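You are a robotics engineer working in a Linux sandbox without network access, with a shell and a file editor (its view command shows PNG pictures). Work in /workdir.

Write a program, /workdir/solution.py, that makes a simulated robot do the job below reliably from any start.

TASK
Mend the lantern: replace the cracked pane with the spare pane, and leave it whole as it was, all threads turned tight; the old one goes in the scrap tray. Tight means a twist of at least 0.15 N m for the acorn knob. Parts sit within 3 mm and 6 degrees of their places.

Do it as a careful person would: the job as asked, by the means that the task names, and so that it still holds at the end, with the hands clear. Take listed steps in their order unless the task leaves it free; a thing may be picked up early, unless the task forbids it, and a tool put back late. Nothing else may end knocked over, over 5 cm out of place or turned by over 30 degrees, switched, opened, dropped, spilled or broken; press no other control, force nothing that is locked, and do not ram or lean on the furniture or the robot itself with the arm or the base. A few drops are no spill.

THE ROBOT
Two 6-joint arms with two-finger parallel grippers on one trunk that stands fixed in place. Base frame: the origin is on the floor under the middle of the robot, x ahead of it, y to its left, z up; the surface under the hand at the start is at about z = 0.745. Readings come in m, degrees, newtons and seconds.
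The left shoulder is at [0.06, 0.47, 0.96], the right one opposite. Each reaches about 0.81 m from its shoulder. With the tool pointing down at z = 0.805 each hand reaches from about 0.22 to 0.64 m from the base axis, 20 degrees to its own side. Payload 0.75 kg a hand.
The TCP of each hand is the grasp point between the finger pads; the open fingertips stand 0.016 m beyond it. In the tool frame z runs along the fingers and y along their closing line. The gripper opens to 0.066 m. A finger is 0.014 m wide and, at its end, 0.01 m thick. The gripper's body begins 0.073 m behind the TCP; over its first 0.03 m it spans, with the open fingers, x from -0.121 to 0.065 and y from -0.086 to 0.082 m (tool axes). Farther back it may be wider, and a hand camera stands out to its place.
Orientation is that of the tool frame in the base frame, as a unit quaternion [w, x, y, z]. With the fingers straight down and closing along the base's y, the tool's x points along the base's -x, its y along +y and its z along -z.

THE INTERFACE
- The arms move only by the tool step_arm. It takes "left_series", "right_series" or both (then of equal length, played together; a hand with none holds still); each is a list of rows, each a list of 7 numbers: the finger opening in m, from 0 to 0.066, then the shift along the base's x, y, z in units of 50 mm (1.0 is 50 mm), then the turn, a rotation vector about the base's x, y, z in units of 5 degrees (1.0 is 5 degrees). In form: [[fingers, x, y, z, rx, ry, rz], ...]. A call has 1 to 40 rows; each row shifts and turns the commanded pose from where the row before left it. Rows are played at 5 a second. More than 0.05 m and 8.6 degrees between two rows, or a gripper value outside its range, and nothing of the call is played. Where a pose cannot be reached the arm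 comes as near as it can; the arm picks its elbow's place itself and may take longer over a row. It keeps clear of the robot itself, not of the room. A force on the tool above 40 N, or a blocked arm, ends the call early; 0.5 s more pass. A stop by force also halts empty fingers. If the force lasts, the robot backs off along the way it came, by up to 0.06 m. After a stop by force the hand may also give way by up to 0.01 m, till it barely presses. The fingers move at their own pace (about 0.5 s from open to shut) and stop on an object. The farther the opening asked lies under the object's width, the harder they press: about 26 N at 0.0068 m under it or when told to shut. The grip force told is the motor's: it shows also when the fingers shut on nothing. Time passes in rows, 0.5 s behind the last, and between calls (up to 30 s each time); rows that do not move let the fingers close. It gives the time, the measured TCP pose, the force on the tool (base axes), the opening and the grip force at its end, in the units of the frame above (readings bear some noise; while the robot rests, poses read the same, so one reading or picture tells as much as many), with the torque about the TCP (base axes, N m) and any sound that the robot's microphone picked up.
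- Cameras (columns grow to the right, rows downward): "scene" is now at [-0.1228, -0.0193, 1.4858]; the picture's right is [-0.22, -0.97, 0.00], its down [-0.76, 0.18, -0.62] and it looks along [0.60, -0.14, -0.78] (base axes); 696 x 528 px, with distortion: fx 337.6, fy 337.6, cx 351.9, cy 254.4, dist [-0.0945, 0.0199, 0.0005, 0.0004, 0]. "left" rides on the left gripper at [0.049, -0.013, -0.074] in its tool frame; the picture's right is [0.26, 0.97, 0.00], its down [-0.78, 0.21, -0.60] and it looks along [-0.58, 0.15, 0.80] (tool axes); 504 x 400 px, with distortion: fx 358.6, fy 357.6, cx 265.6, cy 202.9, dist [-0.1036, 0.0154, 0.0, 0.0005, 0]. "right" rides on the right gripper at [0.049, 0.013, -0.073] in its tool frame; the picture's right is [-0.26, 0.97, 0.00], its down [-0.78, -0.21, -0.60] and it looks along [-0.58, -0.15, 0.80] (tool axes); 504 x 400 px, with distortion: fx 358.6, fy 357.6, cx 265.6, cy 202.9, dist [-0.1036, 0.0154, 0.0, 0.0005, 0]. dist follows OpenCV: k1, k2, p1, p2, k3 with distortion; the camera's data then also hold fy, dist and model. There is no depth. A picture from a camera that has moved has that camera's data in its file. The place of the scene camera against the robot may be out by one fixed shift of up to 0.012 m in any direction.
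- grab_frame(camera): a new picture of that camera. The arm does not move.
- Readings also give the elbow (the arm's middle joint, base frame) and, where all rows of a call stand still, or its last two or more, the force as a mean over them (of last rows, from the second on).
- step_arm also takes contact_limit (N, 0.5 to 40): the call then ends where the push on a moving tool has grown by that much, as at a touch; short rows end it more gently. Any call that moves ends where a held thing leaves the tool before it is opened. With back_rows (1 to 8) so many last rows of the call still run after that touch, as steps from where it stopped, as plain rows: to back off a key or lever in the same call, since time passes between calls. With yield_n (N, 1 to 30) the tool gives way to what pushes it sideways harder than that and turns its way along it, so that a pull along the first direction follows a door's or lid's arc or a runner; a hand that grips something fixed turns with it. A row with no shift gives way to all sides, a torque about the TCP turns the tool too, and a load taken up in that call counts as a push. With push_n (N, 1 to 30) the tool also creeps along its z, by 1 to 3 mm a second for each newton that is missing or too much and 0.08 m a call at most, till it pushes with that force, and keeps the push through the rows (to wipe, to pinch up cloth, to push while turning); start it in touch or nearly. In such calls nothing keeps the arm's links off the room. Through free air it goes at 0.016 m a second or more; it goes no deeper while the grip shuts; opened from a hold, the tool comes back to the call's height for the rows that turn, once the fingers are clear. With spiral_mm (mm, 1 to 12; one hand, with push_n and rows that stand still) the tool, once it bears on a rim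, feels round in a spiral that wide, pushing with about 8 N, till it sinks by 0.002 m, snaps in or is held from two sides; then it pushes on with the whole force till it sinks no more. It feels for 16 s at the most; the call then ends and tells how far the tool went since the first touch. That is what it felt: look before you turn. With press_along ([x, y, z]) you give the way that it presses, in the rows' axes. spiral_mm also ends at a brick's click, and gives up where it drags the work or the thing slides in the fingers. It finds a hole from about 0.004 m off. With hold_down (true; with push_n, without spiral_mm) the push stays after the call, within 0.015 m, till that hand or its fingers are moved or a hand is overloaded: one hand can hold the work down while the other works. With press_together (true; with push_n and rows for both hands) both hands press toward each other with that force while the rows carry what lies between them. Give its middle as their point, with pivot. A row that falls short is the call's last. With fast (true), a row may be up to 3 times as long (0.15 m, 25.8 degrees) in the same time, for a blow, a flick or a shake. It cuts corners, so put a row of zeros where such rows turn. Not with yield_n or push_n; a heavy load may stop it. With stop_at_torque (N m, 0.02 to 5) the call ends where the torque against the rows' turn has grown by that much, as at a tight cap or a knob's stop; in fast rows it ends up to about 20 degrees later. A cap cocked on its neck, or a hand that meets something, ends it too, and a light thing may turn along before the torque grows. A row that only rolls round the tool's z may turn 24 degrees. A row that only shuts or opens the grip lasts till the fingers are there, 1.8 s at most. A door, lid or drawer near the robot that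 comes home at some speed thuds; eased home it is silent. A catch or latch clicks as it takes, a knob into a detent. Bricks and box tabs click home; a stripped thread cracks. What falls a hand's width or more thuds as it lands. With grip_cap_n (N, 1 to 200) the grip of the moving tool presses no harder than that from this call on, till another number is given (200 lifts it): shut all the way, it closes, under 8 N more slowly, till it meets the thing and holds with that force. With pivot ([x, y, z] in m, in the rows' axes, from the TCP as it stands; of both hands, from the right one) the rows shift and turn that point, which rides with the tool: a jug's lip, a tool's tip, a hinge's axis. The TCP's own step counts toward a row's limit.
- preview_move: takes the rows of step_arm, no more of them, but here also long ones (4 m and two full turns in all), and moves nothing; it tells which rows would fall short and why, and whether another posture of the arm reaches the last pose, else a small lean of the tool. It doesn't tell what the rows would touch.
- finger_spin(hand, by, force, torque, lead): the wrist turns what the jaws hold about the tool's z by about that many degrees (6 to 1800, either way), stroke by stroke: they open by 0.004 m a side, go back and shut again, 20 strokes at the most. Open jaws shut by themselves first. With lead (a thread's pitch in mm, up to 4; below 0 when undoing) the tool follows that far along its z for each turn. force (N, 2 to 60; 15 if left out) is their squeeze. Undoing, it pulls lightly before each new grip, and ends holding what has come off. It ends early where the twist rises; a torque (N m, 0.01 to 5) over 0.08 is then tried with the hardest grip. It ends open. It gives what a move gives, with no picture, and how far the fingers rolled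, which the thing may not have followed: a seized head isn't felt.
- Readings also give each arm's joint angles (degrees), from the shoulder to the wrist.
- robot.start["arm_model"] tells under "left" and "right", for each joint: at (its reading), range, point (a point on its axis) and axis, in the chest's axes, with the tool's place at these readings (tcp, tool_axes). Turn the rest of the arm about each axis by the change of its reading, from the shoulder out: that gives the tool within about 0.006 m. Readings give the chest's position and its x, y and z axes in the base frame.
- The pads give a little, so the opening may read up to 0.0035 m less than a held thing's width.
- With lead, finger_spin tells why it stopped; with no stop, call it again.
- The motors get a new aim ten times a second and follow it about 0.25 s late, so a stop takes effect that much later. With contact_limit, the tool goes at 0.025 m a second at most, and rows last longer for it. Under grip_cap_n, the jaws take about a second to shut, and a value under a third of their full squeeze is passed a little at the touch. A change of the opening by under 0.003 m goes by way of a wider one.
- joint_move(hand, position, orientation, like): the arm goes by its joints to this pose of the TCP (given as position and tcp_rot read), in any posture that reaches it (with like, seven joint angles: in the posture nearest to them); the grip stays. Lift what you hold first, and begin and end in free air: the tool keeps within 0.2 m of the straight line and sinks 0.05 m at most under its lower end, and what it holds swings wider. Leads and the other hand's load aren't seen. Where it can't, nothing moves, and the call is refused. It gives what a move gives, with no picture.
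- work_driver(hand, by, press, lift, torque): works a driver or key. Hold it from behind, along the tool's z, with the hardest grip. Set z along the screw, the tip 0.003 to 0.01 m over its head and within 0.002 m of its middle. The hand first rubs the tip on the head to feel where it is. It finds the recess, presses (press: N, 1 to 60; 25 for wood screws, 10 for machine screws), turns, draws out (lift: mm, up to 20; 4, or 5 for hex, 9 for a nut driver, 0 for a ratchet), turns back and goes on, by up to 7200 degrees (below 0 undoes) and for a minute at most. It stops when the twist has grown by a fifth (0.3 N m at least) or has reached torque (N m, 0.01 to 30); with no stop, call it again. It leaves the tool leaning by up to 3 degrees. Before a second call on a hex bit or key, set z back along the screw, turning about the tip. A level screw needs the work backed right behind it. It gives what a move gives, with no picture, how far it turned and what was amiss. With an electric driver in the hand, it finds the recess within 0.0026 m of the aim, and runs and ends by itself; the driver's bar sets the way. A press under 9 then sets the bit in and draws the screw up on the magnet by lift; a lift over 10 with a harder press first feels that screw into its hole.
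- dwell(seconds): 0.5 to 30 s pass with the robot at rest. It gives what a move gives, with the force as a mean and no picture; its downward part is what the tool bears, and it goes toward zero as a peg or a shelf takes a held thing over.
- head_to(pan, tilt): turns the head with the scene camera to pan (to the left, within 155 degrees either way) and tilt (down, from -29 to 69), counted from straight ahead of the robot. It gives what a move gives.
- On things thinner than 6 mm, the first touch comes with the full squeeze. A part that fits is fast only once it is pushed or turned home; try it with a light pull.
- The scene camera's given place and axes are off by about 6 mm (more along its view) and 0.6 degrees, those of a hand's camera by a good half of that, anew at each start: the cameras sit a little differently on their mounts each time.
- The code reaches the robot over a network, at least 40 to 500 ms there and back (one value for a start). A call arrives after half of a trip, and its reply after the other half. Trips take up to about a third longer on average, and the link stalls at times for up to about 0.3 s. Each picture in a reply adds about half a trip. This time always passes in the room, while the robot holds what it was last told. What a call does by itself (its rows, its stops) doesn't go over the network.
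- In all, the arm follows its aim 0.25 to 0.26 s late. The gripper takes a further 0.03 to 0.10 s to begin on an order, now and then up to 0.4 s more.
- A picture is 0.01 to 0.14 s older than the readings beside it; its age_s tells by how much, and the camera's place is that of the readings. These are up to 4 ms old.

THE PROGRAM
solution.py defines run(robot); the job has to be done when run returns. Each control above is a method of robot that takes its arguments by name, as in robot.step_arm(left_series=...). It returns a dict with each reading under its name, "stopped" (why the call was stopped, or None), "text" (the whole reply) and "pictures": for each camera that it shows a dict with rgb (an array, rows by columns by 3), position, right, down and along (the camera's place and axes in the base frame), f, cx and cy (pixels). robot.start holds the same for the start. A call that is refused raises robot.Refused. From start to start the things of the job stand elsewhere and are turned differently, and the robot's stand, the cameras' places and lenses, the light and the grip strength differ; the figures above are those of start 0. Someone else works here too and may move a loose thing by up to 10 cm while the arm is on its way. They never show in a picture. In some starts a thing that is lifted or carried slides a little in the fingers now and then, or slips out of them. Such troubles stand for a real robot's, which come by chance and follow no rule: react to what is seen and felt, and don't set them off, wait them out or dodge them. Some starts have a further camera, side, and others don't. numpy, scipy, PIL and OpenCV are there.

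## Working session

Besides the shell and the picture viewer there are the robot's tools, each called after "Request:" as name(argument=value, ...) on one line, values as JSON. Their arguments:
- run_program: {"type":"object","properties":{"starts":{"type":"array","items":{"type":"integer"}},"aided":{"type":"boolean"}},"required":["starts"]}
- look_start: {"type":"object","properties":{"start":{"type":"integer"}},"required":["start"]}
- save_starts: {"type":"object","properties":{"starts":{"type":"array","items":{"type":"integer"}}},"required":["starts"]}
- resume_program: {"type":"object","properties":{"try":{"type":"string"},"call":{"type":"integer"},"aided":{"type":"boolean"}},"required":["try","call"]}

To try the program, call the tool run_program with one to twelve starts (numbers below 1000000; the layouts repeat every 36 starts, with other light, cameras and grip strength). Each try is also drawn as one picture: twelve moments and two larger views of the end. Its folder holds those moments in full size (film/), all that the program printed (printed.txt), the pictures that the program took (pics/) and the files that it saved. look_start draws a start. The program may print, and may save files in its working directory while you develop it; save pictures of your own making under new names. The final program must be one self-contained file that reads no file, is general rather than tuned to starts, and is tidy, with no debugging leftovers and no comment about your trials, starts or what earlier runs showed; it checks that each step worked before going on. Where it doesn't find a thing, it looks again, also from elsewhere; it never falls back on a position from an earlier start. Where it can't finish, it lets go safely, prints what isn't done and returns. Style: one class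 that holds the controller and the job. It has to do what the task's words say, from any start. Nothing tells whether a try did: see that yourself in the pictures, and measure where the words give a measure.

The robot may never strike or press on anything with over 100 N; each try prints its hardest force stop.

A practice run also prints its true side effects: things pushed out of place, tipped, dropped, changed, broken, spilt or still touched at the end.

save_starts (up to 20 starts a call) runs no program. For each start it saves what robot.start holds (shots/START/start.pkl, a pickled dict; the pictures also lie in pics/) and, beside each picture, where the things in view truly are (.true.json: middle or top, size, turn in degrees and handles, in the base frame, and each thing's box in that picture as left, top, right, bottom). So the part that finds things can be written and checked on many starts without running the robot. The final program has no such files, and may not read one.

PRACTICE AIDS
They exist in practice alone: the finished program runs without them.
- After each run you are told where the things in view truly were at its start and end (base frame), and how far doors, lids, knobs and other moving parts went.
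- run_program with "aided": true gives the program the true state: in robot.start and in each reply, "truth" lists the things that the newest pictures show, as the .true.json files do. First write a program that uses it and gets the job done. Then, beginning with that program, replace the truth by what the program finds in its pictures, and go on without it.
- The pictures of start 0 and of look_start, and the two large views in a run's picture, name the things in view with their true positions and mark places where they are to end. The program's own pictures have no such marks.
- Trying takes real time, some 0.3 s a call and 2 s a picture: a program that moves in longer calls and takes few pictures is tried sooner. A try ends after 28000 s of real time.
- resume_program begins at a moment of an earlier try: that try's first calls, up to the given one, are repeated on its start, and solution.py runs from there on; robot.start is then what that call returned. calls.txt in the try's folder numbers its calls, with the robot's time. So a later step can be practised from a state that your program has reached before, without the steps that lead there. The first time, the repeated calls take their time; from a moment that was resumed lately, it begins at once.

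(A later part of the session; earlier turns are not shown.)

Request:
run_program(starts=[212,213,214,215,216,217,218,219,220,221,222,223])

```text
start 212: the program ran to its end; ended at 1033 s after 661 calls; force stops 0; side effects: none; picture: runs/057_start212/film.png
truly, at the start (base frame, m): lantern frame middle [0.435, 0.092, 0.838], turned -133.0 degrees; spare pane middle [0.479, -0.133, 0.8], turned -90.0 degrees; yellow pane middle [0.408, 0.064, 0.814], turned -43.0 degrees; blue pane middle [0.461, 0.121, 0.814], turned 137.0 degrees; toadstool roof middle [0.435, 0.092, 0.887], turned -133.0 degrees; acorn knob middle [0.435, 0.092, 0.928], turned -133.0 degrees; cracked pane middle [0.406, 0.119, 0.814], turned -133.0 degrees; scrap tray top [0.357, -0.197, 0.758], turned -90.0 degrees; scrap tray middle [0.357, -0.197, 0.763], turned -90.0 degrees; lantern project board middle [0.443, -0.018, 0.756], turned -90.0 degrees; folded green t-shirt middle [0.457, 0.405, 0.776], turned -89.0 degrees; folded green t-shirt middle [0.467, 0.409, 0.755], turned -91.0 degrees
truly, at the end (base frame, m): lantern frame middle [0.437, 0.092, 0.838], turned -134.0 degrees; spare pane middle [0.408, 0.118, 0.814], turned -134.0 degrees; green pane middle [0.465, 0.065, 0.814], turned 46.0 degrees; blue pane middle [0.464, 0.12, 0.814], turned 136.0 degrees; toadstool roof middle [0.436, 0.092, 0.887], turned -133.0 degrees; acorn knob middle [0.437, 0.092, 0.928], turned 61.0 degrees; cracked pane middle [0.354, -0.208, 0.759], turned -175.0 degrees; scrap tray top [0.356, -0.197, 0.758], turned -90.0 degrees; scrap tray middle [0.356, -0.197, 0.763], turned -90.0 degrees; folded green t-shirt middle [0.457, 0.405, 0.776], turned -89.0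 degrees; folded green t-shirt middle [0.467, 0.409, 0.755], turned -91.0 degrees; purple t-shirt middle [0.481, -0.538, 0.783]; laundry tray middle [0.477, -0.53, 0.772], turned -90.0 degrees; sign letter a middle [0.337, 0.597, 0.751], turned -70.0 degrees; half moon middle [0.422, 0.603, 0.751], turned -65.0 degrees; lantern project board middle [0.442, -0.017, 0.756], turned -90.0 degrees
fit roof: stopped in row 8 (left hand): the held thing left the tool; the commanded pose is now the measured one
The lantern is mended.

start 213: the program ran to its end; ended at 963 s after 622 calls; force stops 0; side effects: none; picture: runs/057_start213/film.png
truly, at the start (base frame, m): lantern frame middle [0.507, 0.107, 0.838], turned -106.0 degrees; spare pane middle [0.484, -0.16, 0.8], turned -92.0 degrees; blue pane middle [0.517, 0.144, 0.814], turned 164.0 degrees; toadstool roof middle [0.507, 0.107, 0.887], turned -106.0 degrees; acorn knob middle [0.507, 0.107, 0.928], turned -106.0 degrees; cracked pane middle [0.469, 0.117, 0.814], turned -106.0 degrees; scrap tray top [0.361, -0.112, 0.758], turned 160.0 degrees; scrap tray middle [0.361, -0.112, 0.763], turned 160.0 degrees; lantern project board middle [0.451, -0.044, 0.756], turned -92.0 degrees; folded green t-shirt middle [0.457, 0.405, 0.776], turned -89.0 degrees
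truly, at the end (base frame, m): lantern frame middle [0.508, 0.107, 0.838], turned -107.0 degrees; spare pane middle [0.471, 0.117, 0.814], turned -107.0 degrees; blue pane middle [0.519, 0.144, 0.814], turned 163.0 degrees; toadstool roof middle [0.508, 0.106, 0.887], turned -107.0 degrees; acorn knob middle [0.508, 0.107, 0.928], turned 124.0 degrees; cracked pane middle [0.352, -0.108, 0.759], turned -136.0 degrees; scrap tray top [0.361, -0.112, 0.758], turned 160.0 degrees; folded green t-shirt middle [0.457, 0.405, 0.776], turned -89.0 degrees; folded green t-shirt middle [0.467, 0.41, 0.755], turned -91.0 degrees; scrap tray middle [0.361, -0.112, 0.763], turned 160.0 degrees; purple t-shirt middle [0.481, -0.538, 0.783]; laundry tray middle [0.477, -0.53, 0.772], turned -90.0 degrees; sign letter a middle [0.337, 0.597, 0.751], turned -70.0 degrees; half moon middle [0.422, 0.603, 0.751], turned -65.0 degrees; lantern project board middle [0.451, -0.044, 0.756], turned -92.0 degrees
The lantern is mended.

start 214: the program ran to its end; ended at 1038 s after 679 calls; force stops 0; side effects: none; picture: runs/057_start214/film.png
truly, at the start (base frame, m): lantern frame middle [0.417, 0.099, 0.838], turned -139.0 degrees; spare pane middle [0.498, -0.145, 0.8], turned -93.0 degrees; yellow pane middle [0.387, 0.073, 0.814], turned -49.0 degrees; green pane middle [0.442, 0.069, 0.814], turned 41.0 degrees; toadstool roof middle [0.417, 0.099, 0.887], turned -139.0 degrees; acorn knob middle [0.417, 0.099, 0.928], turned -139.0 degrees; cracked pane middle [0.391, 0.128, 0.814], turned -139.0 degrees; scrap tray top [0.373, -0.203, 0.758], turned -93.0 degrees; scrap tray middle [0.373, -0.203, 0.763], turned -93.0 degrees; lantern project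 board middle [0.468, -0.028, 0.756], turned -93.0 degrees; folded green t-shirt middle [0.457, 0.405, 0.776], turned -89.0 degrees; folded green t-shirt middle [0.467, 0.409, 0.755], turned -91.0 degrees
truly, at the end (base frame, m): lantern frame middle [0.419, 0.094, 0.838], turned -147.0 degrees; spare pane middle [0.398, 0.127, 0.814], turned -147.0 degrees; green pane middle [0.44, 0.062, 0.814], turned 33.0 degrees; toadstool roof middle [0.418, 0.094, 0.887], turned -147.0 degrees; acorn knob middle [0.419, 0.094, 0.928], turned 55.0 degrees; cracked pane middle [0.367, -0.217, 0.759], turned 160.0 degrees; scrap tray top [0.373, -0.203, 0.758], turned -93.0 degrees; scrap tray middle [0.373, -0.203, 0.763], turned -93.0 degrees; folded green t-shirt middle [0.457, 0.405, 0.776], turned -89.0 degrees; folded green t-shirt middle [0.467, 0.409, 0.755], turned -91.0 degrees; purple t-shirt middle [0.481, -0.538, 0.783]; laundry tray middle [0.477, -0.53, 0.772], turned -90.0 degrees; sign letter a middle [0.337, 0.597, 0.751], turned -70.0 degrees; half moon middle [0.422, 0.603, 0.751], turned -65.0 degrees; lantern project board middle [0.468, -0.028, 0.756], turned -93.0 degrees
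fit roof: the roof has moved
The lantern is mended.

start 215: the program ran to its end; ended at 977 s after 618 calls; force stops 0; side effects: none; picture: runs/057_start215/film.png
truly, at the start (base frame, m): lantern frame middle [0.36, -0.002, 0.838], turned -46.0 degrees; spare pane middle [0.458, -0.182, 0.8], turned -88.0 degrees; green pane middle [0.388, 0.026, 0.814], turned 134.0 degrees; blue pane middle [0.333, 0.026, 0.814], turned -136.0 degrees; toadstool roof middle [0.36, -0.002, 0.887], turned -46.0 degrees; acorn knob middle [0.36, -0.002, 0.928], turned -46.0 degrees; cracked pane middle [0.332, -0.029, 0.814], turned -46.0 degrees; scrap tray top [0.354, -0.201, 0.758], turned 8.0 degrees; scrap tray middle [0.354, -0.201, 0.763], turned 8.0 degrees; lantern project board middle [0.418, -0.069, 0.756], turned -88.0 degrees; folded green t-shirt middle [0.407, 0.355, 0.776], turned -89.0 degrees; folded green t-shirt middle [0.417, 0.359, 0.755], turned -91.0 degrees
truly, at the end (base frame, m): lantern frame middle [0.366, 0.006, 0.838], turned -49.0 degrees; spare pane middle [0.337, -0.02, 0.814], turned -48.0 degrees; green pane middle [0.395, 0.031, 0.814], turned 131.0 degrees; blue pane middle [0.34, 0.035, 0.814], turned -139.0 degrees; toadstool roof middle [0.366, 0.005, 0.887], turned -49.0 degrees; acorn knob middle [0.366, 0.006, 0.928], turned 134.0 degrees; cracked pane middle [0.356, -0.208, 0.759], turned -159.0 degrees; scrap tray top [0.354, -0.201, 0.758], turned 8.0 degrees; folded green t-shirt middle [0.407, 0.355, 0.776], turned -89.0 degrees; scrap tray middle [0.354, -0.201, 0.763], turned 8.0 degrees; purple t-shirt middle [0.431, -0.588, 0.783]; laundry tray middle [0.427, -0.58, 0.772], turned -90.0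 degrees; lantern project board middle [0.418, -0.068, 0.756], turned -88.0 degrees
The lantern is mended.

start 216: the program ran to its end; ended at 1206 s after 588 calls; force stops 0; side effects: none; picture: runs/057_start216/film.png
truly, at the start (base frame, m): lantern frame middle [0.479, 0.105, 0.838], turned -86.0 degrees; spare pane middle [0.553, -0.094, 0.8], turned -87.0 degrees; yellow pane middle [0.482, 0.066, 0.814], turned 4.0 degrees; toadstool roof middle [0.479, 0.105, 0.887], turned -86.0 degrees; acorn knob middle [0.479, 0.105, 0.928], turned -86.0 degrees; cracked pane middle [0.44, 0.103, 0.814], turned -86.0 degrees; scrap tray top [0.434, -0.165, 0.758], turned -87.0 degrees; scrap tray middle [0.434, -0.165, 0.763], turned -87.0 degrees; lantern project board middle [0.511, 0.019, 0.756], turned -87.0 degrees; folded green t-shirt middle [0.507, 0.456, 0.776], turned -89.0 degrees; folded green t-shirt middle [0.517, 0.46, 0.755], turned -91.0 degrees
truly, at the end (base frame, m): lantern frame middle [0.486, 0.112, 0.838], turned -85.0 degrees; spare pane middle [0.447, 0.108, 0.814], turned -85.0 degrees; toadstool roof middle [0.486, 0.111, 0.887], turned -86.0 degrees; acorn knob middle [0.486, 0.112, 0.928], turned 114.0 degrees; cracked pane middle [0.423, -0.169, 0.759], turned -90.0 degrees; scrap tray top [0.433, -0.164, 0.758], turned -87.0 degrees; scrap tray middle [0.433, -0.164, 0.763], turned -87.0 degrees; folded green t-shirt middle [0.507, 0.456, 0.776], turned -89.0 degrees; purple t-shirt middle [0.531, -0.488, 0.783]; folded green t-shirt middle [0.517, 0.46, 0.755], turned -91.0 degrees; laundry tray middle [0.527, -0.48, 0.772], turned -90.0 degrees; sign letter a middle [0.387, 0.647, 0.751], turned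 -70.0 degrees
The lantern is mended.

start 217: the program ran to its end; ended at 1148 s after 749 calls; force stops 0; side effects: none; picture: runs/057_start217/film.png
truly, at the start (base frame, m): lantern frame middle [0.412, 0.039, 0.838], turned -89.0 degrees; spare pane middle [0.451, -0.131, 0.8], turned -92.0 degrees; yellow pane middle [0.412, 0.0, 0.814], turned 1.0 degrees; green pane middle [0.451, 0.04, 0.814], turned 91.0 degrees; blue pane middle [0.411, 0.078, 0.814], turned -179.0 degrees; toadstool roof middle [0.412, 0.039, 0.887], turned -89.0 degrees; acorn knob middle [0.412, 0.039, 0.928], turned -89.0 degrees; cracked pane middle [0.373, 0.038, 0.814], turned -89.0 degrees; scrap tray top [0.347, -0.134, 0.758], turned -95.0 degrees; scrap tray middle [0.347, -0.134, 0.763], turned -95.0 degrees; lantern project board middle [0.418, -0.015, 0.756], turned -92.0 degrees; folded green t-shirt middle [0.407, 0.455, 0.776], turned -89.0 degrees; folded green t-shirt middle [0.417, 0.46, 0.755], turned -91.0 degrees
truly, at the end (base frame, m): lantern frame middle [0.417, 0.045, 0.838], turned -88.0 degrees; spare pane middle [0.379, 0.043, 0.814], turned -89.0 degrees; green pane middle [0.457, 0.046, 0.814], turned 92.0 degrees; blue pane middle [0.416, 0.084, 0.814], turned -179.0 degrees; toadstool roof middle [0.417, 0.044, 0.887], turned -88.0 degrees; acorn knob middle [0.417, 0.045, 0.928], turned 147.0 degrees; cracked pane middle [0.355, -0.151, 0.759], turned -162.0 degrees; scrap tray top [0.347, -0.134, 0.758], turned -95.0 degrees; folded green t-shirt middle [0.407, 0.455, 0.776], turned -89.0 degrees; purple t-shirt middle [0.431, -0.488, 0.783]; folded green t-shirt middle [0.417, 0.46, 0.755], turned -91.0 degrees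; laundry tray middle [0.427, -0.48, 0.772], turned -90.0 degrees; scrap tray middle [0.347, -0.134, 0.763], turned -95.0 degrees; lantern project board middle [0.418, -0.014, 0.756], turned -92.0 degrees
fit roof: the roof has moved
fit roof: stopped in row 3 (left hand): the held thing left the tool; the commanded pose is now the measured one
fit roof: stopped in row 7 (left hand): the held thing left the tool; the commanded pose is now the measured one
The lantern is mended.

start 218: the program ran to its end; ended at 979 s after 611 calls; force stops 0; side effects: none; picture: runs/057_start218/film.png
truly, at the start (base frame, m): lantern frame middle [0.434, 0.081, 0.838], turned -97.0 degrees; spare pane middle [0.44, -0.192, 0.8], turned -94.0 degrees; yellow pane middle [0.429, 0.042, 0.814], turned -7.0 degrees; blue pane middle [0.438, 0.12, 0.814], turned 173.0 degrees; toadstool roof middle [0.434, 0.081, 0.887], turned -97.0 degrees; acorn knob middle [0.434, 0.081, 0.928], turned -97.0 degrees; cracked pane middle [0.395, 0.086, 0.814], turned -97.0 degrees; scrap tray top [0.346, -0.202, 0.758], turned -91.0 degrees; lantern project board middle [0.411, -0.075, 0.756], turned -94.0 degrees; scrap tray middle [0.346, -0.202, 0.763], turned -91.0 degrees; folded green t-shirt middle [0.407, 0.355, 0.776], turned -89.0 degrees; folded green t-shirt middle [0.417, 0.36, 0.755], turned -91.0 degrees
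truly, at the end (base frame, m): lantern frame middle [0.434, 0.079, 0.838], turned -95.0 degrees; blue pane middle [0.437, 0.117, 0.814], turned 175.0 degrees; toadstool roof middle [0.433, 0.079, 0.887], turned -96.0 degrees; acorn knob middle [0.434, 0.079, 0.928], turned 55.0 degrees; cracked pane middle [0.352, -0.215, 0.759], turned -163.0 degrees; scrap tray top [0.345, -0.201, 0.758], turned -91.0 degrees; folded green t-shirt middle [0.407, 0.355, 0.776], turned -89.0 degrees; scrap tray middle [0.345, -0.201, 0.763], turned -91.0 degrees; folded green t-shirt middle [0.417, 0.36, 0.755], turned -91.0 degrees; sign letter a middle [0.287, 0.547, 0.751], turned -70.0 degrees; purple t-shirt middle [0.431, -0.588, 0.783]; laundry tray middle [0.427, -0.58, 0.772], turned -90.0 degrees; lantern project board middle [0.41, -0.074, 0.756], turned -94.0 degrees; sign letter i middle [0.462, 0.58, 0.751], turned -55.0 degrees
The lantern is mended.

start 219: the program ran to its end; ended at 1196 s after 689 calls; force stops 0; side effects: none; picture: runs/057_start219/film.png
truly, at the start (base frame, m): lantern frame middle [0.47, 0.067, 0.838], turned -117.0 degrees; spare pane middle [0.452, -0.102, 0.8], turned -88.0 degrees; yellow pane middle [0.452, 0.032, 0.814], turned -27.0 degrees; blue pane middle [0.487, 0.102, 0.814], turned 153.0 degrees; toadstool roof middle [0.47, 0.067, 0.887], turned -117.0 degrees; acorn knob middle [0.47, 0.067, 0.928], turned -117.0 degrees; cracked pane middle [0.435, 0.084, 0.814], turned -117.0 degrees; scrap tray top [0.333, -0.172, 0.758], turned -88.0 degrees; scrap tray middle [0.333, -0.172, 0.763], turned -88.0 degrees; lantern project board middle [0.411, 0.011, 0.756], turned -88.0 degrees; folded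 green t-shirt middle [0.407, 0.455, 0.776], turned -89.0 degrees; folded green t-shirt middle [0.417, 0.459, 0.755], turned -91.0 degrees; lantern leaflet middle [0.731, -0.209, 0.878], turned -89.0 degrees
truly, at the end (base frame, m): lantern frame middle [0.47, 0.063, 0.838], turned -118.0 degrees; spare pane middle [0.435, 0.081, 0.814], turned -118.0 degrees; blue pane middle [0.488, 0.097, 0.814], turned 151.0 degrees; toadstool roof middle [0.469, 0.063, 0.887], turned -118.0 degrees; acorn knob middle [0.47, 0.063, 0.928], turned 113.0 degrees; cracked pane middle [0.327, -0.183, 0.759], turned 166.0 degrees; scrap tray top [0.332, -0.171, 0.758], turned -88.0 degrees; folded green t-shirt middle [0.407, 0.455, 0.776], turned -89.0 degrees; purple t-shirt middle [0.431, -0.488, 0.783]; scrap tray middle [0.332, -0.171, 0.763], turned -88.0 degrees; folded green t-shirt middle [0.417, 0.459, 0.755], turned -91.0 degrees; laundry tray middle [0.427, -0.48, 0.772], turned -90.0 degrees; sign letter a middle [0.287, 0.647, 0.751], turned -70.0 degrees; half moon middle [0.372, 0.653, 0.751], turned -65.0 degrees
The lantern is mended.

start 220: the program ran to its end; ended at 1054 s after 620 calls; force stops 0; side effects: none; picture: runs/057_start220/film.png
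truly, at the start (base frame, m): lantern frame middle [0.458, 0.058, 0.838], turned -97.0 degrees; spare pane middle [0.494, -0.171, 0.8], turned -94.0 degrees; blue pane middle [0.463, 0.096, 0.814], turned 173.0 degrees; toadstool roof middle [0.458, 0.058, 0.887], turned -97.0 degrees; acorn knob middle [0.458, 0.058, 0.928], turned -97.0 degrees; cracked pane middle [0.419, 0.063, 0.814], turned -97.0 degrees; scrap tray top [0.368, -0.227, 0.758], turned -94.0 degrees; scrap tray middle [0.368, -0.227, 0.763], turned -94.0 degrees; lantern project board middle [0.466, -0.053, 0.756], turned -94.0 degrees; folded green t-shirt middle [0.457, 0.405, 0.776], turned -89.0 degrees; folded green t-shirt middle [0.467, 0.409, 0.755], turned -91.0 degrees
truly, at the end (base frame, m): lantern frame middle [0.464, 0.058, 0.838], turned -95.0 degrees; spare pane middle [0.426, 0.061, 0.814], turned -95.0 degrees; yellow pane middle [0.46, 0.019, 0.814], turned -5.0 degrees; blue pane middle [0.468, 0.096, 0.814], turned 175.0 degrees; toadstool roof middle [0.465, 0.058, 0.887], turned -95.0 degrees; acorn knob middle [0.464, 0.058, 0.928], turned 118.0 degrees; cracked pane middle [0.362, -0.238, 0.759], turned 161.0 degrees; scrap tray top [0.368, -0.227, 0.758], turned -94.0 degrees; scrap tray middle [0.368, -0.227, 0.763], turned -94.0 degrees; folded green t-shirt middle [0.457, 0.405, 0.776], turned -89.0 degrees; folded green t-shirt middle [0.467, 0.409, 0.755], turned -91.0 degrees; purple t-shirt middle [0.481, -0.538, 0.783]; laundry tray middle [0.477, -0.53, 0.772], turned -90.0 degrees; sign letter a middle [0.337, 0.597, 0.751], turned -70.0 degrees; half moon middle [0.422, 0.603, 0.751], turned -65.0 degrees; lantern project board middle [0.466, -0.053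, 0.756], turned -94.0 degrees
The lantern is mended.

start 221: the program ran to its end; ended at 1116 s after 625 calls; force stops 0; side effects: none; picture: runs/057_start221/film.png
truly, at the start (base frame, m): lantern frame middle [0.4, 0.058, 0.838], turned -143.0 degrees; spare pane middle [0.494, -0.122, 0.8], turned -95.0 degrees; yellow pane middle [0.368, 0.034, 0.814], turned -53.0 degrees; blue pane middle [0.431, 0.081, 0.814], turned 127.0 degrees; toadstool roof middle [0.4, 0.058, 0.887], turned -143.0 degrees; acorn knob middle [0.4, 0.058, 0.928], turned -143.0 degrees; cracked pane middle [0.376, 0.089, 0.814], turned -143.0 degrees; scrap tray top [0.367, -0.175, 0.758], turned -95.0 degrees; scrap tray middle [0.367, -0.175, 0.763], turned -95.0 degrees; lantern project board middle [0.469, -0.004, 0.756], turned -95.0 degrees; folded green t-shirt middle [0.457, 0.455, 0.776], turned -89.0 degrees; folded green t-shirt middle [0.467, 0.459, 0.755], turned -91.0 degrees
truly, at the end (base frame, m): lantern frame middle [0.399, 0.055, 0.838], turned -144.0 degrees; spare pane middle [0.375, 0.086, 0.814], turned -144.0 degrees; yellow pane middle [0.367, 0.032, 0.814], turned -54.0 degrees; green pane middle [0.422, 0.023, 0.814], turned 36.0 degrees; blue pane middle [0.43, 0.078, 0.814], turned 126.0 degrees; toadstool roof middle [0.399, 0.054, 0.887], turned -143.0 degrees; acorn knob middle [0.399, 0.055, 0.928], turned 28.0 degrees; cracked pane middle [0.355, -0.174, 0.759], turned -95.0 degrees; scrap tray top [0.366, -0.174, 0.758], turned -95.0 degrees; scrap tray middle [0.366, -0.174, 0.763], turned -95.0 degrees; folded green t-shirt middle [0.457, 0.455, 0.776], turned -89.0 degrees; purple t-shirt middle [0.481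, -0.488, 0.783]; folded green t-shirt middle [0.467, 0.459, 0.755], turned -91.0 degrees; laundry tray middle [0.477, -0.48, 0.772], turned -90.0 degrees; sign letter a middle [0.337, 0.647, 0.751], turned -70.0 degrees
The lantern is mended.

start 222: the program ran to its end; ended at 1002 s after 620 calls; force stops 0; side effects: none; picture: runs/057_start222/film.png
truly, at the start (base frame, m): lantern frame middle [0.387, 0.032, 0.838], turned -83.0 degrees; spare pane middle [0.501, -0.101, 0.8], turned -87.0 degrees; yellow pane middle [0.392, -0.007, 0.814], turned 7.0 degrees; blue pane middle [0.382, 0.07, 0.814], turned -173.0 degrees; toadstool roof middle [0.387, 0.032, 0.887], turned -83.0 degrees; acorn knob middle [0.387, 0.032, 0.928], turned -83.0 degrees; cracked pane middle [0.348, 0.027, 0.814], turned -83.0 degrees; scrap tray top [0.383, -0.172, 0.758], turned -87.0 degrees; scrap tray middle [0.383, -0.172, 0.763], turned -87.0 degrees; lantern project board middle [0.459, 0.012, 0.756], turned -87.0 degrees; folded green t-shirt middle [0.457, 0.455, 0.776], turned -89.0 degrees; purple t-shirt middle [0.481, -0.488, 0.783]
truly, at the end (base frame, m): lantern frame middle [0.394, 0.033, 0.838], turned -85.0 degrees; spare pane middle [0.355, 0.029, 0.814], turned -85.0 degrees; blue pane middle [0.39, 0.072, 0.814], turned -175.0 degrees; toadstool roof middle [0.394, 0.032, 0.887], turned -86.0 degrees; acorn knob middle [0.394, 0.033, 0.928], turned 162.0 degrees; cracked pane middle [0.374, -0.178, 0.759], turned -92.0 degrees; scrap tray top [0.383, -0.171, 0.758], turned -87.0 degrees; scrap tray middle [0.383, -0.171, 0.763], turned -87.0 degrees; folded green t-shirt middle [0.457, 0.455, 0.776], turned -89.0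 degrees; purple t-shirt middle [0.481, -0.488, 0.783]; folded green t-shirt middle [0.467, 0.46, 0.755], turned -91.0 degrees; laundry tray middle [0.477, -0.48, 0.772], turned -90.0 degrees; sign letter a middle [0.337, 0.647, 0.751], turned -70.0 degrees
The lantern is mended.

start 223: the program ran to its end; ended at 935 s after 604 calls; force stops 0; side effects: none; picture: runs/057_start223/film.png
truly, at the start (base frame, m): lantern frame middle [0.43, 0.029, 0.838], turned -56.0 degrees; spare pane middle [0.556, -0.107, 0.8], turned -86.0 degrees; green pane middle [0.463, 0.051, 0.814], turned 124.0 degrees; blue pane middle [0.408, 0.061, 0.814], turned -146.0 degrees; toadstool roof middle [0.43, 0.029, 0.887], turned -56.0 degrees; acorn knob middle [0.43, 0.029, 0.928], turned -56.0 degrees; cracked pane middle [0.398, 0.007, 0.814], turned -56.0 degrees; scrap tray top [0.44, -0.181, 0.758], turned -86.0 degrees; scrap tray middle [0.44, -0.181, 0.763], turned -86.0 degrees; lantern project board middle [0.511, 0.004, 0.756], turned -86.0 degrees
truly, at the end (base frame, m): lantern frame middle [0.431, 0.034, 0.838], turned -56.0 degrees; spare pane middle [0.399, 0.011, 0.814], turned -56.0 degrees; green pane middle [0.463, 0.055, 0.814], turned 124.0 degrees; blue pane middle [0.408, 0.066, 0.814], turned -146.0 degrees; toadstool roof middle [0.431, 0.034, 0.887], turned -55.0 degrees; acorn knob middle [0.431, 0.034, 0.928], turned 140.0 degrees; cracked pane middle [0.433, -0.183, 0.759], turned -91.0 degrees; scrap tray top [0.439, -0.182, 0.758], turned -86.0 degrees; scrap tray middle [0.439, -0.182, 0.763], turned -86.0 degrees; purple t-shirt middle [0.531, -0.488, 0.783]; laundry tray middle [0.527, -0.48, 0.772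], turned -90.0 degrees
The lantern is mended.
```

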